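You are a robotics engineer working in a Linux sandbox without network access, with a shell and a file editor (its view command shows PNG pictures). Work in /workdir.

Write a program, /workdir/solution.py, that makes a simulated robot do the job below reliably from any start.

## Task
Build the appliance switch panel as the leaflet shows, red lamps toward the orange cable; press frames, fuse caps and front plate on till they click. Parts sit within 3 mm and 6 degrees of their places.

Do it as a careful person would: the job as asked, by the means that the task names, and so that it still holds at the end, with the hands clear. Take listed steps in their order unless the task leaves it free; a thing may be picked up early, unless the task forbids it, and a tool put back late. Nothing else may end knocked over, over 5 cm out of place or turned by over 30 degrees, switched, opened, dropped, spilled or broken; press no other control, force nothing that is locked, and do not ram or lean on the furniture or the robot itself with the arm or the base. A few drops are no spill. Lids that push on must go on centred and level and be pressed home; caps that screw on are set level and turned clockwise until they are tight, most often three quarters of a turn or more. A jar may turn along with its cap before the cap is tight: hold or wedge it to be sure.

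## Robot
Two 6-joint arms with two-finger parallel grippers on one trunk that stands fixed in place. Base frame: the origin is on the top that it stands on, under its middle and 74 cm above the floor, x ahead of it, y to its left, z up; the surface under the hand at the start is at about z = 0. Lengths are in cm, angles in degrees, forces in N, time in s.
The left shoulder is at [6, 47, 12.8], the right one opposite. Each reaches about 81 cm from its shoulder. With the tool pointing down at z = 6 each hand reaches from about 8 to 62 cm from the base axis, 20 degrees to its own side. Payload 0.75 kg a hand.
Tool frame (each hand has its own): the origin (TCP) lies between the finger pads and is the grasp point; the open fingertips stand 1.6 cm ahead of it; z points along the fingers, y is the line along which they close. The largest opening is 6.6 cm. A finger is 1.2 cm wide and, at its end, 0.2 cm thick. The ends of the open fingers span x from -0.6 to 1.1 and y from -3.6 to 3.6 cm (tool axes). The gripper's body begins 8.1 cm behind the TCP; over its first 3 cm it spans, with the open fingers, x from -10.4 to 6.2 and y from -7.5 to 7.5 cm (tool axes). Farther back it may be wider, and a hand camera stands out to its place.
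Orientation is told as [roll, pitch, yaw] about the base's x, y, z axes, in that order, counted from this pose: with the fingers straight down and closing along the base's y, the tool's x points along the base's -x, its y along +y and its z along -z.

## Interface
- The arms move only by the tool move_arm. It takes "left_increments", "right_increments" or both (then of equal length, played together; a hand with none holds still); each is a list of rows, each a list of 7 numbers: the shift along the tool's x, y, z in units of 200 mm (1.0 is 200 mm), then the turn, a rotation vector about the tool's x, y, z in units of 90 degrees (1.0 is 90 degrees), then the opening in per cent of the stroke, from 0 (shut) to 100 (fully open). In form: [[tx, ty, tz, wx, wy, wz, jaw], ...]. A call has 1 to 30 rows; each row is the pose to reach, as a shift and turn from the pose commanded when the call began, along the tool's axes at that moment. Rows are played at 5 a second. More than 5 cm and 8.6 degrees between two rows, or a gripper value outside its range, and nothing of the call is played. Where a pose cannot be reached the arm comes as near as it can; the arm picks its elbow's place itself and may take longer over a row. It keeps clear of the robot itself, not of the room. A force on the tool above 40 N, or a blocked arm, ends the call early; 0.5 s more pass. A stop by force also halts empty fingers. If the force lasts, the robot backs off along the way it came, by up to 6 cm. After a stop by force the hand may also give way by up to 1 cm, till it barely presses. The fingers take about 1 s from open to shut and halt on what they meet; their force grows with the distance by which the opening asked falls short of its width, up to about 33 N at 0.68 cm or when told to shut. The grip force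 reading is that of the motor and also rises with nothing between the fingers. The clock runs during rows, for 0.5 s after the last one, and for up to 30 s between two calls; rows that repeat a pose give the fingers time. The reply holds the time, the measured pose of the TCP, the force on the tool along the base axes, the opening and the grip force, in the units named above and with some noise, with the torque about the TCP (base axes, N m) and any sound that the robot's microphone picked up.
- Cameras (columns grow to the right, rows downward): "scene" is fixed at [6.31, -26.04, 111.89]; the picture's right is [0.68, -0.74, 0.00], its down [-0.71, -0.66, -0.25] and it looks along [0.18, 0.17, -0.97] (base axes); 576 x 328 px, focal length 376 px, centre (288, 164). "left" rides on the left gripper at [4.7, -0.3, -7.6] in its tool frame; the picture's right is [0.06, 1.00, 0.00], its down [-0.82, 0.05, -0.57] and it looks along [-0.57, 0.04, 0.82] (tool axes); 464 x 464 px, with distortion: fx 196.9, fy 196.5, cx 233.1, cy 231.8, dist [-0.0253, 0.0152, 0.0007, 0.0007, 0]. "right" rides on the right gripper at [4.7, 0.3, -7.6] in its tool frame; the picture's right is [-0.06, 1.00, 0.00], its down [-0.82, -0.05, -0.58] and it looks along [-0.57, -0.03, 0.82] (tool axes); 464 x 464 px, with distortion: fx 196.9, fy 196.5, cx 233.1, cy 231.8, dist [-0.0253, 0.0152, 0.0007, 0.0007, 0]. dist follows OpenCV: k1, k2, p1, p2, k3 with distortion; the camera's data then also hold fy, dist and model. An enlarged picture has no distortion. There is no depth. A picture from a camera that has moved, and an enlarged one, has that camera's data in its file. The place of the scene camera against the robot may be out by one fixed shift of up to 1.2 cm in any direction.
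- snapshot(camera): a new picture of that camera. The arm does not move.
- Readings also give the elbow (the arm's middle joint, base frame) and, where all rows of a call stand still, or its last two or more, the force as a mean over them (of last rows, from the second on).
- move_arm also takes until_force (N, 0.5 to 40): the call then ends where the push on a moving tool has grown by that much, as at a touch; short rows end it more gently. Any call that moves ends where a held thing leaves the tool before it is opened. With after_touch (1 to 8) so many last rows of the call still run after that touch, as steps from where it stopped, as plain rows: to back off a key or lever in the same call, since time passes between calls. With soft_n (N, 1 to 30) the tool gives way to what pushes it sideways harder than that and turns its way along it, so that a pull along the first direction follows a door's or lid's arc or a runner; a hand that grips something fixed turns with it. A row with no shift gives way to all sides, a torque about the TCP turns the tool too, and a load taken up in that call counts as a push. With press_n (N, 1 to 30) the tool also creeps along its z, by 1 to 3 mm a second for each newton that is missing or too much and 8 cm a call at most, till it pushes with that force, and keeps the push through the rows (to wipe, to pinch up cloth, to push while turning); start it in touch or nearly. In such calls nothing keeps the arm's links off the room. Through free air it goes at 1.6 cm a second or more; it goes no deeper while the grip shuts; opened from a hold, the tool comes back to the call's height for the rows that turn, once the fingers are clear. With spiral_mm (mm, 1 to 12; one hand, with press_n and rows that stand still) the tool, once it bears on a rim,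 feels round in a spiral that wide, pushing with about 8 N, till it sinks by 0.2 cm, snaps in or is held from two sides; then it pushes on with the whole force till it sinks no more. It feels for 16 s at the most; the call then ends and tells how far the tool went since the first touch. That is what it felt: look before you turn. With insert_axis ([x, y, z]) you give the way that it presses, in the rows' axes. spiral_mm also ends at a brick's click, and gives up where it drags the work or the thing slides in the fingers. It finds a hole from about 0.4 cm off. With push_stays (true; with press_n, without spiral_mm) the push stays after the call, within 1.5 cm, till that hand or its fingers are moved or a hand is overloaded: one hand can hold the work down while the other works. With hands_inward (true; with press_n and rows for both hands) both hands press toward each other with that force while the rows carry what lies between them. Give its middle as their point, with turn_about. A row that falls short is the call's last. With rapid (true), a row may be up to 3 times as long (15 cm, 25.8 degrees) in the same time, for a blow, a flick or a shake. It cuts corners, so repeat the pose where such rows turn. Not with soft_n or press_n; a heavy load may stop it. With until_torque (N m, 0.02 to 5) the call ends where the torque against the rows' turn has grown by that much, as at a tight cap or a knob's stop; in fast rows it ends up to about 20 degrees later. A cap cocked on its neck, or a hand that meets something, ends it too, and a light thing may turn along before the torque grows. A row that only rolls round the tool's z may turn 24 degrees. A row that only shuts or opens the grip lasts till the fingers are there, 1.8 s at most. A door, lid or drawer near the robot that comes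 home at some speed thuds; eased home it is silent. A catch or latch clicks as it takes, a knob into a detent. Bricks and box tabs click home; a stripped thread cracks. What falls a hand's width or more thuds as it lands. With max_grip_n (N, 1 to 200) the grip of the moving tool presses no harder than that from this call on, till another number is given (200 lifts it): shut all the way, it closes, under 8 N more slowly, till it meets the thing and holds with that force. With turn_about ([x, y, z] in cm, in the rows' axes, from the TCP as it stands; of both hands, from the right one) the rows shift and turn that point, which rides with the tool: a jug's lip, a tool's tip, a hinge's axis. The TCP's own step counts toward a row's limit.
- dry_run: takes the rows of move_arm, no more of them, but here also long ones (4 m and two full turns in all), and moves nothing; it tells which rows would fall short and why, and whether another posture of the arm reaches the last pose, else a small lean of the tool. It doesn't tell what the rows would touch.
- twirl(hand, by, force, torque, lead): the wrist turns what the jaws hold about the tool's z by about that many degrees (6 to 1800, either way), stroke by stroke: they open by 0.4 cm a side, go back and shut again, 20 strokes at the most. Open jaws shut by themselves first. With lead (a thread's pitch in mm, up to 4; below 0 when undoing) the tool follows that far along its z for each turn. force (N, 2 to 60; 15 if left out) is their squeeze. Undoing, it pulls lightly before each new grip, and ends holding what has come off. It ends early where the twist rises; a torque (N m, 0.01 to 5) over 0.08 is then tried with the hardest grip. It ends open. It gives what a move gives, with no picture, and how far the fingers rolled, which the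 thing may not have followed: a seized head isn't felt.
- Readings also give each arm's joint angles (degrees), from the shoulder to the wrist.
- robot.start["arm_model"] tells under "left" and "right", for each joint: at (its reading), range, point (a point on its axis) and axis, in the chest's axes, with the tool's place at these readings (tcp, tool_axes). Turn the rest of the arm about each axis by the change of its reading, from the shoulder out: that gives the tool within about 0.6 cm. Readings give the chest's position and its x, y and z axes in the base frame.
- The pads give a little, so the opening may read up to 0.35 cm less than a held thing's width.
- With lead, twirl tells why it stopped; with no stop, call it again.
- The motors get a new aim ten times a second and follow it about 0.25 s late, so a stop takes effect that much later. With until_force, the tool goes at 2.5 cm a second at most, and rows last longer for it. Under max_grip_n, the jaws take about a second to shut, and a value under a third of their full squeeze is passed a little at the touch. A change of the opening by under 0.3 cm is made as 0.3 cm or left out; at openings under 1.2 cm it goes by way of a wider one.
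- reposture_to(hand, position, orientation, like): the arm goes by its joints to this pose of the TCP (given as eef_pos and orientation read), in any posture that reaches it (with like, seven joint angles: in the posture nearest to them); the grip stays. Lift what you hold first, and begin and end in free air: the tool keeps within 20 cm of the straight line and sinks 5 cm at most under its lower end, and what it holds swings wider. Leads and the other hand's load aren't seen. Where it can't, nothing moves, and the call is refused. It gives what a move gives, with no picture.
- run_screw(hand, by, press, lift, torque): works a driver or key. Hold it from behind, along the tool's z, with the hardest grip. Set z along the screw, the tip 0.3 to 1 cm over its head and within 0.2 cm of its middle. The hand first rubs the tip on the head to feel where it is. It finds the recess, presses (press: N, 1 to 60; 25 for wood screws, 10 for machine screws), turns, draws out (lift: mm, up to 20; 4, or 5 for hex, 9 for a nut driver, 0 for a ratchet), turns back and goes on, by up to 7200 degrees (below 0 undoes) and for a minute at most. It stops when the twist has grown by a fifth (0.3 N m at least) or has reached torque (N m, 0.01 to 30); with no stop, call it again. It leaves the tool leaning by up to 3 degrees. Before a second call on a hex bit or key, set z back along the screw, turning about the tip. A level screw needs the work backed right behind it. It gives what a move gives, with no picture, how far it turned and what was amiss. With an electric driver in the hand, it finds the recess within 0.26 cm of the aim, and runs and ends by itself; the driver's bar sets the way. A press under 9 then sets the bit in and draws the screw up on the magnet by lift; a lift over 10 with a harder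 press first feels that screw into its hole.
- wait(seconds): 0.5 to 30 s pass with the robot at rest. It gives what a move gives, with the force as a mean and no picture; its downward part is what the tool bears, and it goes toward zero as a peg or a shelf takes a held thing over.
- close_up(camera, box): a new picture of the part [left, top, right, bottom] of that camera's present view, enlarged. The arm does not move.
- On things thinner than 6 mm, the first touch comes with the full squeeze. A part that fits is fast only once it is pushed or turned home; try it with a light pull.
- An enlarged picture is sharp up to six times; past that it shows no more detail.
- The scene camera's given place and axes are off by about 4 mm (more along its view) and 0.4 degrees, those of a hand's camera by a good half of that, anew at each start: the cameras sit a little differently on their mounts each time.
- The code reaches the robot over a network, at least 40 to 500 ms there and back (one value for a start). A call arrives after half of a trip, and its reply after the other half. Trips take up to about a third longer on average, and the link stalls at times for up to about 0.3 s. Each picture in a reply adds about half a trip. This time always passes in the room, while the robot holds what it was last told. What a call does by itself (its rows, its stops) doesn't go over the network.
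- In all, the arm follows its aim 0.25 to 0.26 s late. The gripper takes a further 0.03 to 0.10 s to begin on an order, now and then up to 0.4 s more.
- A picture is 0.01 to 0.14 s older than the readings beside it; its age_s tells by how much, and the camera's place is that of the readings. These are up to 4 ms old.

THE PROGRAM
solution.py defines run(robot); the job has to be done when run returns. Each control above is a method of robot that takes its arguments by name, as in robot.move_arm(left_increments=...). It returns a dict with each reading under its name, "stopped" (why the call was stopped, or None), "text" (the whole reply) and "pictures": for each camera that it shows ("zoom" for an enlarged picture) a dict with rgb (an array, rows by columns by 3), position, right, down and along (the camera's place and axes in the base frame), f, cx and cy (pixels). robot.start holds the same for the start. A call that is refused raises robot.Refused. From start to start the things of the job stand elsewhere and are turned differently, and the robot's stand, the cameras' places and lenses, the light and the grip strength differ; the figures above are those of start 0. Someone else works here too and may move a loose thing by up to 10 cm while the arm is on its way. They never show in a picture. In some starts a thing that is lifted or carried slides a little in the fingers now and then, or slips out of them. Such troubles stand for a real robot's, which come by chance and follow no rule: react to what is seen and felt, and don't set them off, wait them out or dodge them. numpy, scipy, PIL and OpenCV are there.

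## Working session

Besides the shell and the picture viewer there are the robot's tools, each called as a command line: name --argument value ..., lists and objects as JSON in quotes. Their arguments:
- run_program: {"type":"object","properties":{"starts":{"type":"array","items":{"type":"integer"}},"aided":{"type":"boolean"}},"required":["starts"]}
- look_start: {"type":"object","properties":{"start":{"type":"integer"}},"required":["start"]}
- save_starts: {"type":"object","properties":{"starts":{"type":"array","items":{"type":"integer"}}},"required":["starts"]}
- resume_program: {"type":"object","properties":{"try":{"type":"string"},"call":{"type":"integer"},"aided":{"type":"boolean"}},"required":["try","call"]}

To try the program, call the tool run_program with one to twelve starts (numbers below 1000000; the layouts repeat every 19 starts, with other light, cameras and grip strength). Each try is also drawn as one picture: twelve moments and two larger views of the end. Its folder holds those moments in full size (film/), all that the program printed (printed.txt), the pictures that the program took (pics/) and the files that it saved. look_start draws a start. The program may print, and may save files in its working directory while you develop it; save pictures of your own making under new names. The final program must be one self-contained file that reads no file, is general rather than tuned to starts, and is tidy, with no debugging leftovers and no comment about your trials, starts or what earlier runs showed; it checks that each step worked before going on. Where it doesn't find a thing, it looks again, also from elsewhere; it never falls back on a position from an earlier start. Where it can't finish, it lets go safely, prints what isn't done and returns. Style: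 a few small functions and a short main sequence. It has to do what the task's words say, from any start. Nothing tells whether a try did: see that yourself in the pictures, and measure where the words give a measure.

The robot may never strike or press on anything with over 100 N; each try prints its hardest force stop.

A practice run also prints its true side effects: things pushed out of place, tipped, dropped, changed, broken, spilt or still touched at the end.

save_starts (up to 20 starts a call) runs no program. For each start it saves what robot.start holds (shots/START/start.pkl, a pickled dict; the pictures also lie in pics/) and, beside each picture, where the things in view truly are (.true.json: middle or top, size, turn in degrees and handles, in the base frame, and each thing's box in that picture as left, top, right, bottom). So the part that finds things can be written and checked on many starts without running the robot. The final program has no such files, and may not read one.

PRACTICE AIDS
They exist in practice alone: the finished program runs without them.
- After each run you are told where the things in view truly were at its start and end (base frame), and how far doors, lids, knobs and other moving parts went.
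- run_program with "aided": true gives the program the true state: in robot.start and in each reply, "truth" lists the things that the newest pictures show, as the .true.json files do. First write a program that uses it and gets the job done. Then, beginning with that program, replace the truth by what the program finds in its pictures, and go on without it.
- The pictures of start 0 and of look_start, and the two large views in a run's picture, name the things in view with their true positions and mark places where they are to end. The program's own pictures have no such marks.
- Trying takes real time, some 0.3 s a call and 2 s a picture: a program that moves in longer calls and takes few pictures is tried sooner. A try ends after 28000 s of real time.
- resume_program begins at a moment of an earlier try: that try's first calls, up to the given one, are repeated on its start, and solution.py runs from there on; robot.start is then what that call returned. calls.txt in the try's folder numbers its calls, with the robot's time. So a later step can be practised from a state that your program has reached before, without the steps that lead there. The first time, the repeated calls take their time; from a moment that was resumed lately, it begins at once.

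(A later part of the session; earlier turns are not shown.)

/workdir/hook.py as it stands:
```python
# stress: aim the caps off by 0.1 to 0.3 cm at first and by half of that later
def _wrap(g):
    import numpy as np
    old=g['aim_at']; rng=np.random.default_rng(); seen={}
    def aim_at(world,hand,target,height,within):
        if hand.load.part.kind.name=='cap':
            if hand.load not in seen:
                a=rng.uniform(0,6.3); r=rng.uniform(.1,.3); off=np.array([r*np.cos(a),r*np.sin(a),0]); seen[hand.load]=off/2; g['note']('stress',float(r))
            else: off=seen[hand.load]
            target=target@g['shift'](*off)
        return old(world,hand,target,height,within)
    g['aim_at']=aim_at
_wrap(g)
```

```bash
cd /workdir; cat src/f_world.py src/j_main.py; cat src/e_spot.py
```

```text
# ---------------------------------------------------------------- what lies where

BOX_HEIGHT = 6.65
BENCH = [block((-60, 60), 160, (-9, -6.65), "any"), block((-14, 18), 88, (-6.65, -5.45), "wood"),
         Solid([(18.6 + x + 0.79 * z, y, z - 6.65) for x in (-1.2, 9) for y in (-22, 22) for z in (0, 28)], "any")]
GROUNDS = (0, 1, len(BENCH))  # the solids of a scene on which loose parts lie: table, board and the box's base
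ON_BASE = [rod([(radius, 0), (radius, height)], "finger", x, y) for x, y, radius, height in
           ((0, 0, 6, 3), (0, 0, 3, 110), (6, 47, 11.3, 3), (6, 47, 8.8, 18), (6, -47, 11.3, 3), (6, -47, 8.8, 18))]
TILES = [(x, y * side) for side in (1, -1) for x, y in ((39, 39), (19, 39), (19, 13), (39, 13))]
FRINGE = [(x, y * side) for side in (1, -1) for x, y in ((29, 26), (10, 24), (30, 58), (47, 26), (26, 2))]
BOX_VIEWS = ((0, 0, 25), (-90, 20, 25), (0, 30, 25), (90, 10, 25), (0, 0, 16))
DOUBTS = np.r_[5, 5, .2, 10, np.tile([2, .7, .7, 3, 1.5, 4, .2, .2, .2, .25, .25, .25], 2)]


def levelled(pose):
    return shift(*pose[:2, 3], BOX_HEIGHT) @ turn(z=heading(pose))


class Part:
    def __init__(self, kind, pose):
        self.kind, self.pose, self.seated, self.colour = kind, pose, False, None

    @property
    def middle(self):
        return apply(self.pose, self.kind.middle)


class World:
    """The two hands, the box and the parts that have been found."""

    def __init__(self, robot):
        self.hands = [Hand(robot, "left"), Hand(robot, "right")]
        self.box, self.parts, self.stands = Part(KINDS["box"], shift(33, 0, BOX_HEIGHT)), [], []
        self.bench, self.box_seen = self.box.pose, False
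        self.busy, self.failures, self.hint = self.hands[0], [], None

    def panel(self):
        """The box and the parts that sit in it, as one shape."""
        return BOX + [solid for part in self.parts if part.seated
                      for solid in moved(part.kind.shape, inv(self.box.pose) @ part.pose)]

    def scene(self, but=()):
        return (placed(BENCH, self.bench) + placed(BOX, self.box.pose) + placed(ON_BASE, np.eye(4)) +
                [item for part in self.parts if part not in but for item in placed(part.kind.shape, part.pose)])

    def levels(self, picture):
        """A function that tells how high the bench or the panel is where a pixel shows it."""
        eye, scene = picture.pose[:3, 3], self.scene([part for part in self.parts if not part.seated])
        def level(pixel):
            ray = picture.rays([pixel])
            return eye[2] + ray[0, 2] * min(cast(scene, eye, ray)[0][0], 200)
        return level

    def failed_at(self, kind, point):
        """The hands and grips with which a part at about this point could not be taken."""
        return [(hand, grip) for other, at, hand, grip in self.failures if other is kind and norm(at - point) < 1]

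    def use(self, hand):
        """Parks the other hand, out of this one's way."""
        for other in self.hands:
            park = shift(28, 42 * other.side, 25) @ DOWN
            if other is not hand and norm(other.pose[:3, 3] - park[:3, 3]) > 4:
                self.busy = other
                other.travel(park, 22)
        self.busy = hand or self.busy
        return hand

    def nearest_hand(self, point):
        return min(self.hands, key=lambda hand: norm(hand.shoulder - point))

    def find_box(self):
        kind = self.box.kind
        for x, y in [(33, 0)] + TILES:
            hand = self.use(self.nearest_hand((x, y, 0)))
            hand.travel(hand.viewpoint((x, y, 5), 38), 22)
            picture = hand.look((x, y, 5), 22)
            spotter = Spotter(picture, kind, norm(picture.pose[:3, 3] - (x, y, 5)))
            for _, pose in spotter.best(lambda pixel: BOX_HEIGHT - 5.45, lambda pixel: True, 4)[:1]:
                fits = [Fit([picture], self.panel(), pose @ turn(z=yaw), hand.fingers() + hand.carried(),
                            (2, 2, 2, 5, 5, 5), 1.5) for yaw in (0, 90, 180, 270)]
                fit = max(fits, key=lambda fit: fit.share + picture.most("orange", apply(fit.pose, CABLE), 0.6))
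                note("box", [round(f.share, 2) for f in fits], [picture.most("orange", apply(f.pose, CABLE), 0.6) for f in fits])
                if fit.share > 0.45:
                    return self.move_box(levelled(fit.pose))
        raise Stuck("the switch box was not found")

    def calibrate(self):
        """Learns each arm's joint offsets, camera mount and colour cast from views of the box and of the fingers."""
        start, sights = self.box.pose, []
        for hand in self.hands:
            self.use(hand)
            seen = 0
            for yaw, lean, distance in BOX_VIEWS + BOX_VIEWS:
                hand.jaw = STROKE if distance > 20 else 4
                hand.travel(hand.viewpoint(self.box.pose[:3, 3], distance, yaw, lean), 18 if seen > 2 else 22)
                picture = hand.look(self.box.pose[:3, 3], 11 if seen else 14)
                guess = self.box.pose if seen else Spotter(picture, self.box.kind, distance).polish(self.box.pose)[1]
                for reach in (3, 0.6):
                    fit = Fit([picture], BOX, guess, hand.fingers(), (3, 3, 2, 5, 5, 5), reach)
                    guess = fit.pose
                note("calibrate", hand.name, yaw, lean, distance, round(fit.share, 2))
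                if fit.share > 0.6:
                    sights.append((hand, hand.joints, inv(picture.pose) @ fit.pose))
                    rim = np.median(picture.colours(picture.project(apply(fit.pose, RIM))), 0)
                    seen += 1
                    hand.white = hand.white * (rim / rim.mean()) ** (1 / seen)
                    note("white", hand.white, rim)
                if distance < 20:
                    picture = hand.look(hand.pose[:3, 3], 4)
                    fit = Fit([picture], fingers(hand.opening), hand.pose, (), (.3,) * 6, 0.5)
                    note("fingers", round(fit.share, 2), untwist(inv(hand.pose) @ fit.pose))
                    sights += [(hand, None, inv(picture.pose) @ fit.pose @ shift(x=.06))] * int(fit.share > 0.65)
                self.adjust(start, sights)
                if seen >= len(BOX_VIEWS):
                    break
            if seen < 3:
                raise Stuck("the box could not be measured")

    def adjust(self, start, sights):
        def misses(values):
            self.box.pose = self.bench = start @ shift(*values[:3]) @ turn(z=values[3])
            for hand, own in zip(self.hands, values[4:].reshape(2, 12)):
                hand.offsets, hand.mount = own[:6], hand.nominal @ twist(own[6:])
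            return np.concatenate([values / DOUBTS] + [
                untwist(hand.mount @ seen) / (.04, .04, .05, .5, .5, .5) if joints is None else
                untwist(inv(self.box.pose) @ hand.pose_at(joints) @ hand.mount @ seen) / (.03, .03, .04, .12, .12, .08)
                for hand, joints, seen in sights])
        misses(least_squares(misses, np.zeros(28), loss="soft_l1", f_scale=2, x_scale=DOUBTS, xtol=1e-4).x)

    def track_box(self, hand, loose=()):
        """Measures the box with the parts in it anew: it stands loose, and the arm's errors change with its posture."""
        shape, others = self.panel(), hand.fingers() + hand.carried()
        others += [item for part in loose for item in placed(part.kind.shape, part.pose)]
        pictures, guess = [], levelled(self.box.pose)
        for radius, reach in ((8, 0.6), (16, 1.5)):
            pictures.insert(0, hand.look(apply(hand.pose, (0, 0, 4)), radius))
            near, far = (Fit(pictures, shape, guess, others, (.5, .5, .15, .15, .15, 1.5), r) for r in (0, reach))
            fit = far if far.share > near.share + 0.02 else near
            if fit.share > 0.45 and fit.count > 600:
                break
        note("panel", [round(f.share, 2) for f in (near, far)], fit.count, untwist(inv(self.box.pose) @ fit.pose), picture=pictures[0], items=[("box", fit.pose)] + [(p.kind.name, fit.pose @ inv(self.box.pose) @ p.pose) for p in self.parts if p.seated], fingers=(hand.opening, hand.pose))
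        self.box_seen = False
        if fit.share > (0.24 if hand.load and hand.load.part.kind.name == "plate" else 0.35):
            self.move_box(fit.pose)

    def move_box(self, pose):
        change, self.box_seen = pose @ inv(self.box.pose), True
        for part in [part for part in self.parts if part.seated] + [self.box]:
            part.pose = change @ part.pose

    def recognise(self, hand, kind, guess, but=(), margin=1.0):
        """Looks closely for a part near a guess; returns its pose and how well it agrees with the picture."""
        middle = apply(guess, kind.middle)
        picture = hand.look(middle, 1.3 * kind.radius + margin)
        spotter = Spotter(picture, kind, norm(middle - picture.pose[:3, 3]))
        near = picture.project(middle), spotter.size * (0.6 + margin / kind.radius)
        options = [(0, guess), spotter.polish(guess)] + spotter.best(
            self.levels(picture), lambda pixel: norm(pixel - near[0]) < near[1], 4)[:2]
        others, results = self.scene(but) + hand.fingers(), []
        for _, pose in options:
            upright = kind.period == 1 and pose[2, 2] > 0.9
            spread = (.6, .6, .15, 1, 1, .1) if upright else (.6, .6, .6, 6, 6, 6)
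            fit = Fit([picture], kind.shape, pose, others, spread, 0.15 * kind.radius)
            paints = max(spotter.score(fit.pose), (fit.share - 0.1) * kind.large)
            results.append(((paints + fit.share) / 2 - max(0.45 - fit.share, 0), fit.pose))
        quality, pose = max(results, key=lambda result: result[0] + 0.08 * (result is results[0]))
        pose = kind.rested(picture, pose, others)
        note("recognise", kind.name, apply(pose, kind.middle), round(angle(pose[:3, 2], (0, 0, 1))), round(heading(pose)), f"{quality:.2f} {quality:.2f}", picture=picture, guess=guess, found=pose, kind=kind.name, fingers=(hand.opening, hand.pose))
        return kind.nearest(pose, guess), quality, picture

    def inspect(self, part):
        """Measures a part from close by and from two sides, as is needed when it leans on something."""
        hand, centre, pictures = self.use(self.nearest_hand(part.middle)), shift(*part.middle), []
        hand.jaw = STROKE
        for yaw, lean in ((0, 0), (-60 * hand.side, 28)):
            hand.travel(hand.viewpoint(part.middle, 22, yaw, lean))
            pictures.insert(0, hand.look(part.middle, 1.3 * part.kind.radius + 1))
        guesses = [shift(z=z) @ centre @ turn(x, y) @ inv(centre) @ part.pose
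                   for z in (0, 0.8) for x in (-12, 0, 12) for y in (-12, 0, 12)]
        fits = [Fit(pictures, part.kind.shape, guess, self.scene([part]), (1, 1, 1, 12, 12, 12), 0.6)
                for guess in guesses]
        part.pose = max(fits, key=lambda fit: fit.share).pose
        note("inspect", part.middle, part.pose[:3, 2], np.array([fit.share for fit in fits]), picture=pictures[0], found=part.pose, kind=part.kind.name)

    def taken(self, kind, point):
        """Whether a known part is at a point, so that no part of this kind can be."""
        def inside(part):
            low, high = part.kind.corners.min(0) - (0.3, 0.3, 3), part.kind.corners.max(0) + 0.3
            local = apply(inv(part.pose), point)
            twin = part.kind is kind and norm(point - part.middle) < 0.7 * kind.radius
            return twin or np.all((local > low) & (local < high))
        return any(inside(part) for part in self.parts)

    def missing(self):
        families = [part.kind.family for part in self.parts]
        return [kind for kind in KINDS.values() if families.count(kind.family) < KIT.get(kind.family, 0)]

    def worth_a_look(self, kind, point):
        """Whether a missing part of this kind could be at a point, within reach."""
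        return (kind in self.missing() and 0 < point[0] < 58 and abs(point[1]) < 68 and
                not self.taken(kind, point) and len(self.failed_at(kind, point)) < 3)

    def scan(self, hand, point, radius, sure):
        """Adds the missing parts that the hand sees, with more than some sureness, within a radius of a point."""
        picture = hand.look(point, radius)
        eye = picture.pose[:3, 3]
        note("scan", point, picture=picture, fingers=(hand.opening, hand.pose))
        for kind in self.missing():
            scene, tried = self.scene() + hand.fingers(), []

            def free(pixel):
                return cast(scene, eye, picture.rays([pixel]))[1][0] in GROUNDS

            for score, guess in Spotter(picture, kind, norm(eye - point)).best(self.levels(picture), free, 10):
                middle = apply(guess, kind.middle)
                if (score < sure - 0.08 or not self.worth_a_look(kind, middle) or
                        any(norm(middle - other) < 0.7 * kind.radius for other in tried)):
                    continue
                tried.append(middle)
                pose, quality, _ = self.recognise(hand, kind, guess)
                if quality > sure and not self.taken(kind, apply(pose, kind.middle)):
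                    self.parts.append(Part(kind, pose))
                    self.stands += [(pose[:2, 3], kind.radius + 1)] * (kind.stand > 0)

    def survey(self, sure=0.6):
        """Looks at one place after another until no part is missing."""
        places = TILES + FRINGE
        if self.hint is not None:
            places = [self.hint] + sorted(places, key=lambda place: norm(place - self.hint))
        for x, y in places:
            if not self.missing():
                break
            hand = self.use(self.nearest_hand((x, y, 0)))
            hand.jaw = STROKE
            hand.travel(hand.viewpoint((x, y, 2), 38), 22)
            self.scan(hand, np.array((x, y, 2)), 16.5, sure)

    def lose(self, part, near):
        """Gives up the place of a part; it will be looked for near a point first."""
        self.parts.remove(part)
        self.hint = near[:2]


KIT = {"plate": 1, "frame": 2, "blue switch": 1, "green switch": 1, "yellow switch": 1, "fuse module": 4,
       "black switch": 1, "cap": 4, "fuse": 4}
# ---------------------------------------------------------------- the job

def get_ready(world):
    """Finds the box, learns the arms' errors on it, and finds the parts."""
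    for _ in range(3):
        try:
            world.find_box()
            world.calibrate()
            return world.survey()
        except Mishap:
            free_hand(world)
    raise Stuck("the arms cannot move freely")


def run(robot):
    world, seats = World(robot), list(LEAFLET)
    try:
        get_ready(world)
        while seats:
            fill(world, seats[0])
            seats.pop(0)
        print("The panel is built.")
    except (Stuck, Mishap, robot.Refused) as trouble:
        print(f"Stopped because {trouble}. Not done:", "; ".join(seat.name for seat in seats))
        with suppress(Mishap, robot.Refused):
            free_hand(world)
    with suppress(Mishap, robot.Refused):
        world.use(None)
# ---------------------------------------------------------------- spotting parts by their paints

class Kind:
    """A sort of part: its shape, the paint to look for, the ways it can lie and the turns that leave it alike."""

    def __init__(self, name, shape, keys, rests, period=360, stand=0.0, foils=()):
        self.name, self.shape, self.keys, self.period = name, shape, keys, period
        self.family, self.stand = name.replace("racked ", ""), stand
        self.corners = np.concatenate([solid.points for solid in shape])
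        self.middle = (self.corners.min(0) + self.corners.max(0)) / 2
        self.radius = norm(self.corners - self.middle, axis=1).max()
        self.rests = [shift(z=stand - apply(rest, self.corners)[:, 2].min()) @ rest for rest in rests]
        self.large = self.radius > 5
        self.paints = sorted(({solid.paint for solid in shape} | set(foils)) - {"brass"})
        self.stencils = {}

    def alike(self, pose, step=None):
        """The poses in which the part looks the same."""
        return [pose @ turn(z=yaw) for yaw in range(0, 360, max(self.period, step or 1))]

    def nearest(self, pose, to):
        """Of the poses that look the same, the one nearest to another."""
        return pose @ turn(z=self.period * round(heading(inv(pose) @ to) / self.period))

    def rested(self, picture, pose, others):
        """A pose that is nearly one of the ways to lie is fitted again as exactly that: pictures tell tilt poorly."""
        up = max((pose[:3, :3] @ rest[2, :3] for rest in self.rests), key=lambda up: up[2])
        if up[2] < 0.99 or self.period == 1:
            return pose
        middle = shift(*apply(pose, self.middle))
        level = turn(*np.degrees(np.cross(up, (0, 0, 1)))) @ inv(middle) @ pose
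        return Fit([picture], moved(self.shape, level), middle, others, (.3, .3, .3, .05, .05, 3), 0.4).pose @ level

    def stencil(self, pose, eye):
        """Points on and around the part as seen from about there, with a column for each paint."""
        toward = apply(inv(pose), eye) - self.middle
        key = tuple(np.rint(4 * toward / norm(toward)))
        if key not in self.stencils:
            back = np.array(key) / norm(key)
            across = np.linalg.svd([back])[2][1:]
            eye, ticks = self.middle + 10 * self.radius * back, np.linspace(-1.3, 1.3, 35) * self.radius
            rays = self.middle - eye + np.stack(np.meshgrid(ticks, ticks), -1).reshape(-1, 2) @ across
            depth, which, _ = cast(placed(self.shape, np.eye(4)), eye, rays)
            away, nearest = distance_transform_edt(which.reshape(35, 35) < 0, return_indices=True)
            points = eye + rays * depth.reshape(35, 35)[tuple(nearest)].reshape(-1, 1)
            paints = np.array([solid.paint for solid in self.shape] + [""])[which]
            keep = away.ravel() < 3.7
            self.stencils[key] = points[keep], (paints[keep, None] == self.paints).astype(np.float32)
        return self.stencils[key]


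class Spotter:
    """Compares stencils of one kind of part with a picture in which such a part is about so far away."""

    def __init__(self, picture, kind, distance):
        self.picture, self.kind, self.eye = picture, kind, picture.pose[:3, 3]
        self.size = kind.radius * picture.f / distance
        self.zoom = min(1.0, 28 / self.size)
        self.maps = np.dstack([cv2.resize(picture.paint(name), None, fx=self.zoom, fy=self.zoom,
                                          interpolation=cv2.INTER_AREA) for name in kind.paints])
        self.weights = np.array([WEIGHTS.get(name, 1.0) for name in kind.paints], np.float32)

    def agreement(self, pixels, marks):
        """The correlation between a stencil's paints and those seen at each of some sets of pixels."""
        height, width, _ = self.maps.shape
        at = (pixels * self.zoom).astype(int)
        seen = self.maps[np.clip(at[..., 1], 0, height - 1), np.clip(at[..., 0], 0, width - 1)] * self.weights
        seen, marks = seen - seen.mean(-2, keepdims=True), (marks - marks.mean(0)) * self.weights
        power = (marks ** 2).sum() + 1e-6
        return (seen * marks).sum((-1, -2)) / np.sqrt(power * ((seen ** 2).sum((-1, -2)) + 0.03 * power))

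    def score(self, pose):
        points, marks = self.kind.stencil(pose, self.eye)
        return self.agreement(self.picture.project(apply(pose, points)), marks)

    def leads(self):
        """Pixels worth a try, each with the paint that it would be the middle of."""
        found, size = [], self.size * self.zoom
        for key in self.kind.keys:
            paint = self.maps[..., self.kind.paints.index(key)]
            if self.kind.large:
                near = cv2.blur(paint, (int(1.5 * size),) * 2)[::int(0.6 * size), ::int(0.6 * size)]
                found += [(key, at[::-1] * int(0.6 * size)) for at in np.argwhere((near > 0.12) & (near < 0.85))]
                continue
            width = size * (0.45 if len(self.kind.paints) == 1 else 0.15 if key == "red" else 0.3)
            raised = cv2.GaussianBlur(paint, (0, 0), width) - cv2.GaussianBlur(paint, (0, 0), 2 * width)
            peaks = np.argwhere((raised == cv2.dilate(raised, np.ones((int(size / 2) | 1,) * 2))) & (raised > 0.04))
            found += [(key, at[::-1]) for at in peaks[np.argsort(-raised[tuple(peaks.T)])[:int(24 / self.kind.radius)]]]
        return [(key, (at + 0.5) / self.zoom) for key, at in found]

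    def guesses(self, key, pixel, level):
        """The best score and pose of each way of lying, for a part with a paint centred near a pixel."""
        kind, picture, found = self.kind, self.picture, []
        ticks = np.linspace(-.25, .25, 6 if kind.large else 5) * self.size
        steps = np.stack(np.meshgrid(ticks, ticks), -1).reshape(-1, 2)
        foot, column = picture.on_level(pixel, level + 1), kind.paints.index(key)
        for rest in kind.rests:
            best = (0, None)
            for yaw in range(0, kind.period if rest[2, 2] > 0.9 else 360, 15):
                pose = shift(*foot[:2], level) @ turn(z=yaw) @ rest
                points, marks = kind.stencil(pose, self.eye)
                points = apply(pose, points)
                middle = np.average(points, 0, marks[:, column] + 1e-6)
                pixels = picture.project(points[::2] + picture.on_level(pixel, middle[2]) - middle)
                scores = self.agreement(pixels + steps[:, None], marks[::2])
                if scores.max() > best[0]:
                    there = picture.on_level(pixel + steps[scores.argmax()], middle[2])
                    best = scores.max(), shift(*there - middle) @ pose
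            found.append(best)
        return [guess for guess in found if guess[0] > 0.3]

    def polish(self, pose):
        """Climbs to the best score nearby; returns it with its pose."""
        ray = apply(pose, self.kind.middle) - self.eye
        stride, rise = 0.08 * self.kind.radius, 0.7 * self.kind.large
        tilt = 8 if len(self.kind.rests) > 2 else 0
        moves = np.array([(stride, 0, 0, 0, 0, 0), (0, stride, 0, 0, 0, 0), (*ray * rise / ray[2], 0, 0, 0),
                          (0, 0, 0, tilt, 0, 0), (0, 0, 0, 0, tilt, 0), (0, 0, 0, 0, 0, 6)])
        moves = np.r_[np.zeros((1, 6)), moves[moves.any(1)], -moves[moves.any(1)]]
        for scale in (1, 0.5, 0.25):
            points, marks = self.kind.stencil(pose, self.eye)
            nudges = np.array([twist(move * scale) for move in moves])
            for _ in range(6):
                centre = shift(*apply(pose, self.kind.middle))
                poses = centre @ nudges @ inv(centre) @ pose
                pixels = self.picture.project(points @ poses[:, :3, :3].transpose(0, 2, 1) + poses[:, None, :3, 3])
                scores = self.agreement(pixels, marks) - 0.002 * moves.any(1)
                pose = poses[scores.argmax()]
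                if scores.argmax() == 0:
                    break
        return scores.max(), pose

    def best(self, level_at, wanted, most):
        """Scores and poses of the likeliest parts, among the pixels that are wanted."""
        guesses = [guess for key, pixel in self.leads() if wanted(pixel)
                   for guess in self.guesses(key, pixel, level_at(pixel))]
        guesses.sort(key=lambda guess: -guess[0])
        return sorted((self.polish(pose) for _, pose in guesses[:most]), key=lambda guess: -guess[0])


WEIGHTS = dict(red=2.0, orange=1.5, blue=1.4, green=1.4, yellow=1.4, black=0.8)
UPRIGHT = [np.eye(4)]
TUMBLED = UPRIGHT + [turn(x=86), turn(x=-86), turn(y=76), turn(y=-76)]
KINDS = {kind.name: kind for kind in (
    Kind("box", BOX, ["white"], UPRIGHT),
    Kind("plate", PLATE, ["steel"], UPRIGHT, 180, 2),
    Kind("frame", FRAME, ["grey"], UPRIGHT, 180, 0.8),
    *(Kind(paint + " switch", switch(paint), [paint], TUMBLED) for paint in ("blue", "green", "yellow")),
    Kind("black switch", switch("black"), ["black", "red"], TUMBLED, foils=("blue", "green", "yellow")),
    Kind("fuse module", HOLDER, ["white"], TUMBLED, 180),
    Kind("cap", CAP, ["black"], UPRIGHT, 1),
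    Kind("racked fuse", RACKED_FUSE, ["steel"], UPRIGHT, 1, 1.2),
    Kind("fuse", FUSE, ["steel"], [turn(x=90)], 1))}
```

```bash
cd /workdir; cat src/d_arm.py src/g_grips.py src/h_plan.py; cat harness.py build.py
```

```text
# ---------------------------------------------------------------- the arms

LINKS = [shift(*link) for link in ((0, 0, 0), (0, 0, 0), (6, 0, 30), (0, 0, 30), (0, 0, 0), (0, 0, 0))]
AXES = np.eye(3)[[2, 1, 1, 2, 1, 2]]
TOOL = 19.97
RANGES = np.array([(-170, 170), (-100, 67), (36, 172), (-120, 120), (18, 121), (-167, 167)])
FRICTION = np.array([.15, .75, .5, .08, .12, .1])
STIFFNESS = np.array([3.4, 5, 4.5, 1.5, 1.6, .5])
WIGGLE = np.array([0, -.4, 0, 0, 0, 0])
GAIN = 0.6
FINE_JOINTS = [1, 3, 4, 5]
STROKE, FOCAL, CENTRE = 6.6, 197, 232


class Hand:
    """One arm. Its joints are kept as the motors read them; with the offsets they give the true pose."""

    def __init__(self, robot, name):
        self.robot, self.name, self.side = robot, name, 1 if name == "left" else -1
        self.shoulder = np.add(robot.start["chest position"], (6, 47 * self.side, 0))
        self.offsets = np.zeros(6)
        self.mount = self.nominal = turn(z=-3.45 * self.side) @ shift(4.7, 0, -7.6) @ turn(y=-35) @ turn(z=90)
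        self.clicked, self.load, self.white = False, None, np.ones(3)
        self.read(robot.start)
        self.aim, self.jaw = self.joints.copy(), self.opening
        self.bias, self.way = np.array([0, 0, -.3, 0, 0, 0]), np.zeros(6)

    def forward(self, joints):
        pose = shift(*self.shoulder)
        for link, axis, degrees in zip(LINKS, AXES, joints):
            pose = pose @ link @ turn(*axis * degrees)
        return pose @ shift(z=TOOL)

    def inverse(self, pose):
        x, y, z = wrist = pose[:3, 3] - TOOL * pose[:3, 2] - self.shoulder
        upper, fore, reach = np.hypot(6, 30), 30, norm(wrist)
        bend = np.arccos(np.clip((reach ** 2 - upper ** 2 - fore ** 2) / (2 * upper * fore), -1, 1))
        rise = np.arctan2(np.hypot(x, y), z) - np.arctan2(fore * np.sin(bend), upper + fore * np.cos(bend))
        arm = np.degrees([np.arctan2(y, x), rise - np.arctan2(6, 30), bend + np.arctan2(6, 30)])
        rest = (inv(turn(z=arm[0]) @ turn(y=arm[1] + arm[2])) @ pose)[:3, :3]
        return np.r_[arm, np.degrees([np.arctan2(rest[1, 2], rest[0, 2]), np.arccos(min(rest[2, 2], 1)),
                                      np.arctan2(rest[2, 1], -rest[2, 0])])]

    def joints_for(self, pose):
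        return self.inverse(pose) - self.offsets

    def room(self, pose):
        """How many degrees the arm has left at this pose before a joint's limit or the robot's mast."""
        joints, arm = self.joints_for(pose), (pose[:3, 3] - TOOL * pose[:3, 2] - self.shoulder)[:2]
        mast = norm(self.shoulder[:2] + arm * np.clip(-self.shoulder[:2] @ arm / (arm @ arm), 0, 1))
        return min((joints - RANGES[:, 0]).min(), (RANGES[:, 1] - joints).min(), 3 * (mast - 7))

    def pose_at(self, joints):
        return self.forward(joints + self.offsets)

    @property
    def pose(self):
        return self.pose_at(self.joints)

    def fingers(self):
        return placed(fingers(self.opening - 0.1) + knuckles(self.opening), self.pose)

    def carried(self):
        return placed(self.load.part.kind.shape, self.pose @ self.load.pose) if self.load else []

    def empty(self):
        return not self.load or self.opening < self.load.grip.width - 0.45

    def read(self, reply):
        pose = shift(*reply[self.name + "_eef_pos"])
        pose[:3, :3] = Rotation.from_euler("xyz", reply[self.name + "_orientation"], degrees=True).as_matrix()
        self.joints, self.opening = self.inverse(pose @ DOWN), reply[self.name + "_opening"]
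        for sound in re.findall("snap|pop", " ".join(re.findall("heard:.*", reply["text"]))):
            self.clicked = sound == "snap"
        return reply

    def longest_row(self, rows):
        """The longest step between rows of joint angles, as a share of what a row may be."""
        poses = [self.forward(row) for row in rows]
        steps = np.array([untwist(inv(a) @ b) for a, b in zip(poses, poses[1:])])
        return max(norm(steps[:, :3], axis=1).max() / 4.6, norm(steps[:, 3:], axis=1).max() / 8,
                   np.abs(rows[1] - rows[0]).max() / 8)

    def send(self, aims, **options):
        """Plays a list of aims for the joints, cut into rows and calls of lawful size."""
        rows = [self.aim]
        for aim in aims:
            start, count = rows[-1], 1
            while (excess := self.longest_row(np.linspace(start, aim, count + 1))) > 1:
                count = int(count * excess) + 1
            rows += list(np.linspace(start, aim, count + 1)[1:])
        for first in range(1, len(rows), 22):
            part, back = rows[first:first + 22], inv(self.forward(self.aim))
            steps = [[*untwist(back @ self.forward(q)) / [20, 20, 20, 90, 90, 90], 100 * min(self.jaw / STROKE, 1)]
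                     for q in part]
            options[self.name + "_increments"] = np.round(steps, 6).tolist()
            reply = self.read(self.robot.move_arm(**options))
            self.aim, reply["stopped"] = part[-1], reply["stopped"] or "out of reach" in reply["text"]
            if reply["stopped"]:
                self.aim, self.way = self.joints.copy(), np.zeros(6)
                break
        if self.load and self.empty():
            raise Mishap("it slipped out of the fingers")
        return reply

    def follow(self, path):
        """Moves the joints along a path; each aim leads its joint by what friction holds back."""
        last, way, lead, aims, moved = self.joints, self.way, self.aim - self.joints, [], np.zeros(6, bool)
        for joints in path:
            moves = np.abs(joints - last) > 0.02
            way = np.where(moves, np.sign(joints - last), way)
            lead = np.where(moves, self.bias + FRICTION * way, lead)
            aims.append(joints + lead)
            last, moved = joints, moved | moves
        reply = self.send(aims[:-1] + [aims[-1] + WIGGLE, aims[-1], aims[-1]])
        if not reply["stopped"]:
            self.bias += GAIN * moved * (self.aim - self.joints - self.bias - FRICTION * way)
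            self.bias, self.way = np.clip(self.bias, -2, 2), way
        return reply

    def go(self, path):
        """Follows a path that should be free."""
        if self.follow(path)["stopped"]:
            raise Mishap("the arm was stopped on its way")

    def line(self, pose):
        """Joint angles along the straight way to a pose."""
        start = self.pose
        step = untwist(inv(start) @ pose)
        count = int(max(norm(step[:3]) / 2.5, norm(step[3:]) / 6)) + 1
        return [self.joints_for(start @ twist(step * (k + 1) / count)) for k in range(count)]

    def within_reach(self, pose):
        """Joint angles for a pose, or for one nearer to the middle of the arm's reach."""
        outward = (pose[:3, 3] - TOOL * pose[:3, 2] - self.shoulder) * [1, 1, 0]
        inward = outward * (40 / norm(outward) - 1)
        options = [shift(*inward * share) @ pose for share in np.arange(0, 1.01, 0.05)]
        best = next((p for p in options if self.room(p) > 0), pose)
        return np.clip(self.joints_for(best), *RANGES.T)

    def travel(self, pose, height=16.0):
        """Goes up, across at no less than a height, and down to a pose."""
        start = self.pose
        ends = [[self.within_reach(shift(z=rise) @ p) for rise in np.linspace(0, max(height - p[2, 3], 0), 4)]
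                for p in (start, pose)]
        across = []
        for joints in np.linspace(ends[0][-1], ends[1][-1], 8)[1:-1]:
            there = self.pose_at(joints)
            across.append(self.within_reach(shift(z=max(height - there[2, 3], 0)) @ there))
        path = [self.joints] + ends[0][1:] + across + ends[1][::-1]
        self.go([b for a, b in zip(path, path[1:]) if np.abs(b - a).max() > 0.01] or path[-1:])

    def rise(self, height):
        self.follow(self.line(shift(z=height) @ self.pose))

    def trim(self, pose, point, free):
        """The joint angles that bring a point of the tool to where the pose has it, moving only some joints."""
        def miss(joints):
            there = self.pose_at(joints)
            return np.r_[apply(there, point) - apply(pose, point), untwist(there @ inv(pose))[3:] * [.02, .02, .06]]
        joints = self.joints.copy()
        for _ in range(2):
            slopes = np.array([(miss(joints + 0.01 * np.eye(6)[k]) - miss(joints)) / 0.01 for k in free]).T
            joints[free] -= np.linalg.solve(slopes.T @ slopes + 1e-5 * np.eye(len(free)), slopes.T @ miss(joints))
        return joints

    def miss(self, pose, point=TIP):
        """How far a point of the tool is from where a pose has it."""
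        return apply(self.pose, point) - apply(pose, point)

    def settle(self, pose, point=TIP, within=0.1, tries=4):
        """Goes straight to a pose and trims until a point of the tool is there."""
        self.go(self.line(pose))
        for _ in range(tries):
            miss = self.miss(pose, point)
            if norm(miss[:2]) < within and abs(miss[2]) < within + 0.05:
                break
            self.go([self.trim(pose, point, FINE_JOINTS if norm(miss) < 0.35 else list(range(6)))])

    def set_jaw(self, opening):
        self.jaw = opening
        self.send([self.aim] * 5)

    def feel_in(self, radius):
        """Feels round for a hole below with a light push, then lets the push off."""
        down = self.forward(self.aim)[:3, :3].T @ [0, 0, -1]
        self.send([self.aim] * 5, press_n=6, spiral_mm=10 * radius, insert_axis=down.round(4).tolist())
        self.aim = self.joints + self.bias

    def renew_aim(self):
        """Makes the commanded pose known again after a call in which the arm sought its own way."""
        pose = self.forward(self.aim)
        angles = Rotation.from_matrix((pose @ inv(DOWN))[:3, :3]).as_euler("xyz", degrees=True)
        like = self.read(self.robot.wait(seconds=0.5))[self.name + "_joint angles"]
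        with suppress(self.robot.Refused):
            self.read(self.robot.reposture_to(hand=self.name, position=pose[:3, 3].round(3).tolist(),
                                              orientation=angles.round(3).tolist(), like=like))

    def press(self, point, most):
        """Pushes straight down with a point of the tool, harder step by step, until it clicks or slides off."""
        rest, start = self.joints + self.bias, apply(self.pose, point)
        levers = [start[2] - apply(self.pose_at(self.joints + 0.01 * axis), point)[2] for axis in np.eye(6)]
        for newtons in range(6, most + 1, 3):
            if self.clicked or norm((apply(self.pose, point) - start)[:2]) > 0.7:
                break
            lead = newtons * np.degrees(levers) / STIFFNESS
            reply = self.send([rest + lead + np.clip(2 * lead, -FRICTION, FRICTION)] * 2)
            note("   press", newtons, apply(self.pose, point), np.array(reply[self.name + "_contact_force"]), "heard" in reply["text"]); raw(self, reply)
            if reply["stopped"]:
                break
        self.send([self.joints + self.bias])

    def viewpoint(self, point, distance, yaw=0.0, lean=0.0):
        """A pose from which the camera has a point clear of the fingers, leaning over as far as the reach needs."""
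        x, y, _ = np.subtract(point, self.shoulder)
        poses = [shift(*point) @ turn(*np.array([y, -x, 0]) * over / np.hypot(x, y)) @ turn(z=yaw) @ DOWN @
                 shift(z=-distance) @ turn(y=5) @ shift(*-self.mount[:3, 3]) for over in np.arange(lean, 60, 4)]
        return next((pose for pose in poses if self.room(pose) > 0), poses[0])

    def look(self, point, radius):
        """An enlarged picture of what lies within a radius of a point."""
        x, y, z = apply(inv(self.pose @ self.mount), point)
        half = np.clip(FOCAL * radius * norm([x, y, z]) / z ** 2, 39, 230)
        middle = np.clip(CENTRE + FOCAL * np.array([x, y]) / z, half, 464 - half)
        box = np.rint(np.r_[middle - half, middle + half]).astype(int).tolist()
        shot = self.robot.close_up(camera=self.name, box=box)["pictures"]["zoom"]
        return Picture(shot, self.pose @ self.mount, self.white)
# ---------------------------------------------------------------- where the gripper fits

FINGER_DOTS = np.array([(x, y, 1.6 - back) for back in (0, .3, .6, 1, 1.4, 1.9, 2.5, 3.2, 4.1, 5.5, 7.5)
                        for x in np.linspace(-.3 - .33 * back, .85 + .2 * back, 4)
                        for y in (.02 * back, .2 + .42 * back)])
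BODY_DOTS = np.array([(x, y, -8.1) for x in np.linspace(-10.4, 6.2, 10) for y in np.linspace(-7.5, 7.5, 9)] +
                     [(x, y, z) for x in (-10.4, 0, 6.2) for y in (-7.5, 0, 7.5) for z in (-11, -16)] +
                     [(x, y, -7) for x in (3.5, 6.2) for y in (-1.5, 1.5)])


class Grip:
    """A way to hold a part: the tool's pose in the part's frame, and the width between the fingers. To keep off
    an obstacle, the tool may come at the part from somewhat aside, opened wider."""

    def __init__(self, point, yaw, tilt, width, cost=0.0, aside=0.0):
        lift = 0.55 * abs(np.sin(np.radians(tilt)))
        self.pose = shift(*point) @ shift(z=lift) @ turn(z=yaw) @ turn(y=tilt) @ DOWN @ shift(*-TIP)
        self.yaw, self.tilt, self.width, self.cost, self.aside = yaw, tilt, width, cost, aside
        self.way, self.opening = (yaw, width, aside), min(width + 1.4 + 2 * abs(aside), STROKE)

    def round(self, part, back=0.0):
        """The tool's pose with the open fingers round a part, or some way back from there."""
        return part.pose @ self.pose @ shift(y=self.aside, z=-back)


def grips(spots, yaws, width, tilts, cost=0.0):
    return [Grip(spot, yaw, tilt, width, cost + (tilt / 20) ** 2) for spot in spots for yaw in yaws
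            for tilt in range(tilts[0], tilts[1] + 1, 6)]


ALONG, ACROSS, ROUND = (-90, 90), (0, 180), range(0, 360, 15)
MODULES = [name for name in KINDS if name.endswith(("switch", "module"))]
MODULE_GRIPS = grips([(0, 0, 2.62)], ALONG, 3.17, (-54, 54)) + grips([(0, 0, 2.62)], ACROSS, 2.0, (-54, 54), 1)
ASIDE_GRIPS = [Grip((0, 0, 2.62), grip.yaw, grip.tilt, grip.width, grip.cost, aside)
               for grip in MODULE_GRIPS for aside in (-1, 1)]
RAILS = [(x, y) for x in (-2.455, 2.455) for y in (-1.27, 1.27)]
FRAME_GRIPS = [grip for z, cost in ((-.2, 0), (.15, 3)) for grip in grips([(0, 0, z)], ALONG, 5.7, (-36, 36), cost) +
               grips([(x, y, z) for x, y in RAILS], ALONG, .79, (-30, 30), cost + 1.5)]
# The plate is held through two windows, with the lower corners of the fingertips between the blocks that it lies on.
PLATE_GRIPS = [Grip((0, -np.copysign(0.95 + 0.011 * abs(tilt), yaw * tilt), .75), yaw, tilt, 2.6, (tilt / 20) ** 2)
               for yaw in ALONG for tilt in range(-36, 37, 6)]
GRIPS = {"frame": FRAME_GRIPS,
         "plate": PLATE_GRIPS,
         "cap": grips([(0, 0, .6)], ROUND, 1.56, (-54, 0)),
         "fuse": grips([(0, 0, 1.75)], ROUND, .6, (-54, 0)),
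         **dict.fromkeys(MODULES, MODULE_GRIPS)}
BODY_GRIPS = [Grip((0, 0, 0.55), yaw, tilt, width) for yaws, width in ((ALONG, 3.95), (ACROSS, 2.16))
              for yaw in yaws for tilt in range(-180, 180, 10) if abs(tilt) >= 60]


class Room:
    """Measures how clear of a scene the gripper is."""

    def __init__(self, scene):
        planes = [solid.planes @ inv(pose) for solid, pose in scene]
        self.starts = np.cumsum([0] + [len(p) for p in planes[:-1]])
        self.planes = np.concatenate(planes).astype(np.float32)

    def depth(self, points):
        """About how far each point is outside the scene."""
        heights = self.planes[:, :3] @ np.float32(points).T + self.planes[:, 3:]
        return np.maximum.reduceat(heights, self.starts).min(0)

    def gap(self, pose, opening):
        """What is left of the gripper's clearance after a margin that grows toward the wrist."""
        side = FINGER_DOTS + (0, opening / 2, 0)
        dots = np.r_[side, side * (1, -1, 1), BODY_DOTS]
        return (self.depth(apply(pose, dots)) - 0.07 * (1.6 - dots[:, 2])).min()
# ---------------------------------------------------------------- choosing how to move a part

SPOTS = [(x, y) for x in (13, 24, 28, 32, 36, 40, 44) for y in range(-44, 45, 4)]
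RING = np.array([(r * np.cos(a), r * np.sin(a), 0) for r in (0.3, 0.65, 1) for a in np.arange(16) * np.pi / 8])
RELAY_COST = 3.0


class Seat:
    """A place in the box. On its way down a part first meets something at the height entry above it, and it is
    let go at the height drop. If it has to click, spread tells how far apart the fingers are that press it."""

    def __init__(self, family, place, entry, drop=0.0, spread=None, colour=None):
        self.kind, self.pose, self.colour = KINDS[family], shift(*place), colour
        self.entry, self.drop, self.spread = entry, drop, spread
        self.name = f"{colour or ''} {family} at x {place[0]}, y {place[1]} in the box".strip()

    def fits(self, part):
        return not part.seated and part.kind.family == self.kind.family and part.colour in (None, self.colour)


class Move:
    """One pick and place. Its target is in the box's frame if it is the seat, else in the base frame."""

    def __init__(self, cost, hand, grip, target, final):
        self.cost, self.hand, self.grip, self.target, self.final = cost, hand, grip, target, final


class Planner:
    """Finds the easiest way of a part to its seat, if need be by way of a free spot where it is gripped anew."""

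    def __init__(self, world, part):
        self.world, self.part, self.kind = world, part, part.kind
        self.room, self.known = Room(world.scene([part])), {}
        self.failed = [(hand, grip.way) for hand, grip in world.failed_at(part.kind, part.middle)]

    def strain(self, hand, grip, pose, play, aside=0.0):
        """The cost of a grip on the part at a pose, with the fingers some play wider; infinite if it cannot be had."""
        tool, opening = pose @ grip.pose @ shift(y=aside), min(grip.width + play + 2 * abs(aside), STROKE)
        key = hand.name, opening, np.rint(20 * tool).astype(int).tobytes()
            left = min(hand.room(p) for p in (tool, shift(z=4) @ tool, tool @ shift(z=-4)))
            gap = self.room.gap(tool, opening) if left > 3 else 0
            self.known[key] = 10 / left + 0.05 / gap if gap > 0.05 else np.inf

    def picks(self, grips):
        """The grips that can be had where the part lies, with their costs. A way of gripping that has failed here
        costs more, and after two failures it is given up."""
        options = [(self.strain(hand, grip, self.part.pose, 1.2, grip.aside), hand, grip)
                   for hand in self.world.hands for grip in grips if self.failed.count((hand, grip.way)) < 2]
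        return [(cost + grip.cost / 4 + 2 * self.failed.count((hand, grip.way)), hand, grip)
                for cost, hand, grip in options if cost < np.inf]

    def insertions(self, seat):
        box, play = shift(z=seat.drop) @ self.world.box.pose, 0.1 if seat.drop > 1 else 0.5
        moves = [Move(grip.cost + self.strain(hand, grip, box @ target, play), hand, grip, target, True)
                 for hand in self.world.hands for grip in GRIPS[self.kind.family]
                 for target in seat.kind.alike(seat.pose, 15)]
        return sorted((move for move in moves if move.cost < np.inf), key=lambda move: move.cost)

    def free_spots(self):
        """Level places on the board or the table with nothing on them."""
        ring = RING * (self.kind.radius + 0.8)
        for x, y in SPOTS:
            for level in (0, 1.2):
                if (self.room.depth(ring + (x, y, level + 0.7)).min() > 0.5 and
                        self.room.depth(ring + (x, y, level - 0.3)).max() < 0 and
                        all(norm(at - (x, y)) > radius + self.kind.radius for at, radius in self.world.stands)):
                    yield shift(x, y, level)

    def relays(self, picks, rests, onward):
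        """Moves that set the part down elsewhere in one of some rests, with the cost of the onward moves from there."""
        picks = sorted(picks, key=lambda pick: pick[0])[:24]
        ways = [(0.02 * (norm(spot[:3, 3] - self.part.middle) + norm(spot[:3, 3] - self.world.box.middle)), spot)
                for spot in self.free_spots()]
        good = 0
        for way, spot in sorted(ways, key=lambda item: item[0]):
            if good > 30 or not picks:
                return
            for pose in [spot @ turn(z=yaw) @ rest for yaw in range(0, 360, 30) for rest in rests]:
                cost, hand, grip = min(((cost + self.strain(hand, grip, pose, 1.2), hand, grip)
                                        for cost, hand, grip in picks), key=lambda pick: pick[0])
                if cost < np.inf:
                    later = min([move.cost + self.strain(move.hand, move.grip, pose, 1.2) for move in onward] + [40])
                    good += later < 40
                    yield Move(RELAY_COST + cost + way + later, hand, grip, pose, False)

    def best(self, seat):
        family = self.kind.family
        picks, insertions = self.picks(GRIPS[family]), self.insertions(seat)
        if not insertions:
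            return None
        costs = {(hand, grip): cost for cost, hand, grip in picks}
        moves = [Move(move.cost + costs[move.hand, move.grip], move.hand, move.grip, move.target, True)
                 for move in insertions if (move.hand, move.grip) in costs]
        if family != "fuse" and min([move.cost for move in moves] + [np.inf]) > insertions[0].cost + RELAY_COST + 1:
            moves += self.relays(picks, UPRIGHT, insertions[:6])
        if family in MODULES and (self.failed or not moves):
            moves += self.relays(self.picks(ASIDE_GRIPS), UPRIGHT, insertions[:6])
        if family in MODULES and not moves:
            slanted = [Move(0, hand, grip, None, False) for hand in self.world.hands for grip in GRIPS[family]
                       if abs(grip.tilt) == 48]
            moves += self.relays(self.picks(BODY_GRIPS), self.kind.rests[1:], slanted)
        return min(moves, key=lambda move: move.cost, default=None)
import sys; sys.path.insert(0,'/workdir')
import os; os.environ['OMP_NUM_THREADS']='1'; os.environ['OPENBLAS_NUM_THREADS']='1'
from dev import *
g=load(); globals().update({k:v for k,v in g.items() if k[0]!='_'}); cv2.setNumThreads(1)
import traceback
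RESUME=open('/workdir/resume.txt').read().split()
def run(robot):
    try:
        if RESUME: w,first=restore(g,robot,'/workdir/runs/'+RESUME[0])
        else:
            w,first=World(Spy(robot)),0; w.find_box(); w.calibrate(); w.survey(); note('missing',[k.name for k in w.missing()])
        if os.path.exists('/workdir/hook.py'): exec(open('/workdir/hook.py').read(),dict(g,g=g,w=w))
        try:
            for k in range(first,len(LEAFLET)):
                save(w,f's{k}',k); fill(w,LEAFLET[k])
            save(w,'end',len(LEAFLET)); note('DONE')
        except Stuck as e:
            note('STUCK',LEAFLET[k].name,e); free_hand(w)
        w.use(None)
    except Exception:
        note('CRASH',traceback.format_exc()); print('crash',traceback.format_exc()[-200:])
"""dev: makes the self-contained program from src"""
import glob,re,sys,ast
HEAD='''"""Builds the appliance switch panel: frames, switches, fuse modules, fuses, caps and the front plate.

The hand cameras find the box and the parts by fitting their shapes to pictures. Each part is gripped, measured in
the fingers, lowered into its seat and, where it has to click, pressed home. LEAFLET lists the seats in order.
"""
'''
parts=[open(f).read().rstrip('\n') for f in sorted(glob.glob('/workdir/src/*.py'))]
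text=HEAD+'\n\n\n'.join(parts)+'\n'
lines=[l for l in text.split('\n') if not re.match(r'\s*(note\(|firm = fit$)',l)]
text='\n'.join(lines)
tree=ast.parse(text)
names={n.id for n in ast.walk(tree) if isinstance(n,ast.Name)}
assert not names&{'note','force','truth','raw','open'},names&{'note','force','truth','raw','open'}
out=sys.argv[1] if len(sys.argv)>1 else '/workdir/final.py'
open(out,'w').write(text)
print(len(lines),'lines; over 120:',[i+1 for i,l in enumerate(lines) if len(l)>120])
```

```bash
cd /workdir; rm -f hook.py; ls runs/061_start137 | head -30; grep -n "clip\|click\|seated\|truth" runs/061_start137/log.txt | tail -30 | cut -c1-220; grep -n "snap\|pop" runs/061_start137/calls.txt | tail
```

```text
all.txt
calls.txt
end.pkl
film
film.png
log.txt
notes
pics
printed.txt
raw.txt
s0.pkl
s1.pkl
s10.pkl
s11.pkl
s12.pkl
s13.pkl
s14.pkl
s15.pkl
s16.pkl
s17.pkl
s18.pkl
s2.pkl
s3.pkl
s4.pkl
s5.pkl
s6.pkl
s7.pkl
s8.pkl
s9.pkl
solution.py
132:   truth [37.71  9.47  6.98] []
166:seated green switch 0.81 [-0.02  0.01  0.02 -0.56 -0.07 -0.21] 0.8 [-0.02  0.01  0.02 -0.56 -0.07 -0.21]  #87
167:   truth [37.66  6.94  6.94] []
182:seated black switch 0.64 [-0.02  0.07 -0.04  2.18  0.27 -0.48] 0.64 [-0.03  0.1  -0.03  2.88  0.31 -0.51]  #95
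183:   truth [37.72  4.44  6.99] []
198:seated yellow switch 0.61 [-0.05  0.01 -0.01 -0.37  0.13 -0.3 ] 0.61 [-0.05  0.01 -0.02 -0.39  0.16 -0.32]  #103
199:   truth [37.69  1.92  7.01] []
214:seated fuse module 0.82 [ 0.05  0.05  0.02  0.04  0.24 -0.12] 0.82 [ 0.05  0.05  0.02  0.05  0.26 -0.12]  #111
215:   truth [31.85  9.63  7.25] []
233:seated fuse module 0.87 [ 0.03  0.01 -0.    0.58  0.11  0.24] 0.87 [ 0.03  0.01 -0.    0.6   0.11  0.24]  #121
234:   truth [31.88  7.22  7.23] []
249:seated fuse module 0.71 [-0.   -0.01 -0.01 -0.35  0.21 -0.66] 0.73 [-0.   -0.01 -0.01 -0.34  0.23 -0.65]  #129
250:   truth [31.85  4.72  7.25] []
268:seated fuse module 0.64 [-0.02  0.02  0.02 -0.25 -0.06 -0.22] 0.64 [-0.02  0.02  0.02 -0.25 -0.05 -0.22]  #139
269:   truth [31.76  2.03  7.22] []
286:seated fuse 0.64 [ 0.01 -0.02  0.   -0.32  0.24 -0.12] 0.68 [-0.   -0.06  0.   -1.2   0.63  0.62]  #148
287:   truth [31.69  9.55  8.84] []
307:seated fuse 0.81 [-0.07  0.03 -0.03 -0.74 -0.26 -0.12] 0.78 [-0.16  0.04 -0.06 -0.63  1.55 -1.91]  #158
308:   truth [31.76  7.16  8.97] []
325:seated fuse 0.69 [ 0.02  0.   -0.07 -0.03  0.46 -0.08] 0.75 [-0.05  0.01 -0.17  0.12  0.67 -0.15]  #167
326:   truth [31.72  4.61  8.96] []
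343:seated fuse 0.74 [-0.    0.03 -0.01 -0.56  0.53 -0.07] 0.74 [-0.02  0.02 -0.02 -0.77  0.97 -1.78]  #176
344:   truth [31.7   2.08  8.9 ] []
362:clip True [-0.2  0.2  1.5]
395:clip True [1.6 4.1 2.6]
419:clip True [-1.6 -1.4  1.5]
444:clip False [-1.  -2.5 -0.4]
462:seated plate 0.77 [ 0.01  0.04 -0.05  0.28 -0.3   0.37] 0.75 [ 0.02  0.05 -0.05  0.27 -0.18  0.37]  #224
463:   truth [34.72  5.72  7.47] []
472:click True [0.06 0.09 0.1 ]
```

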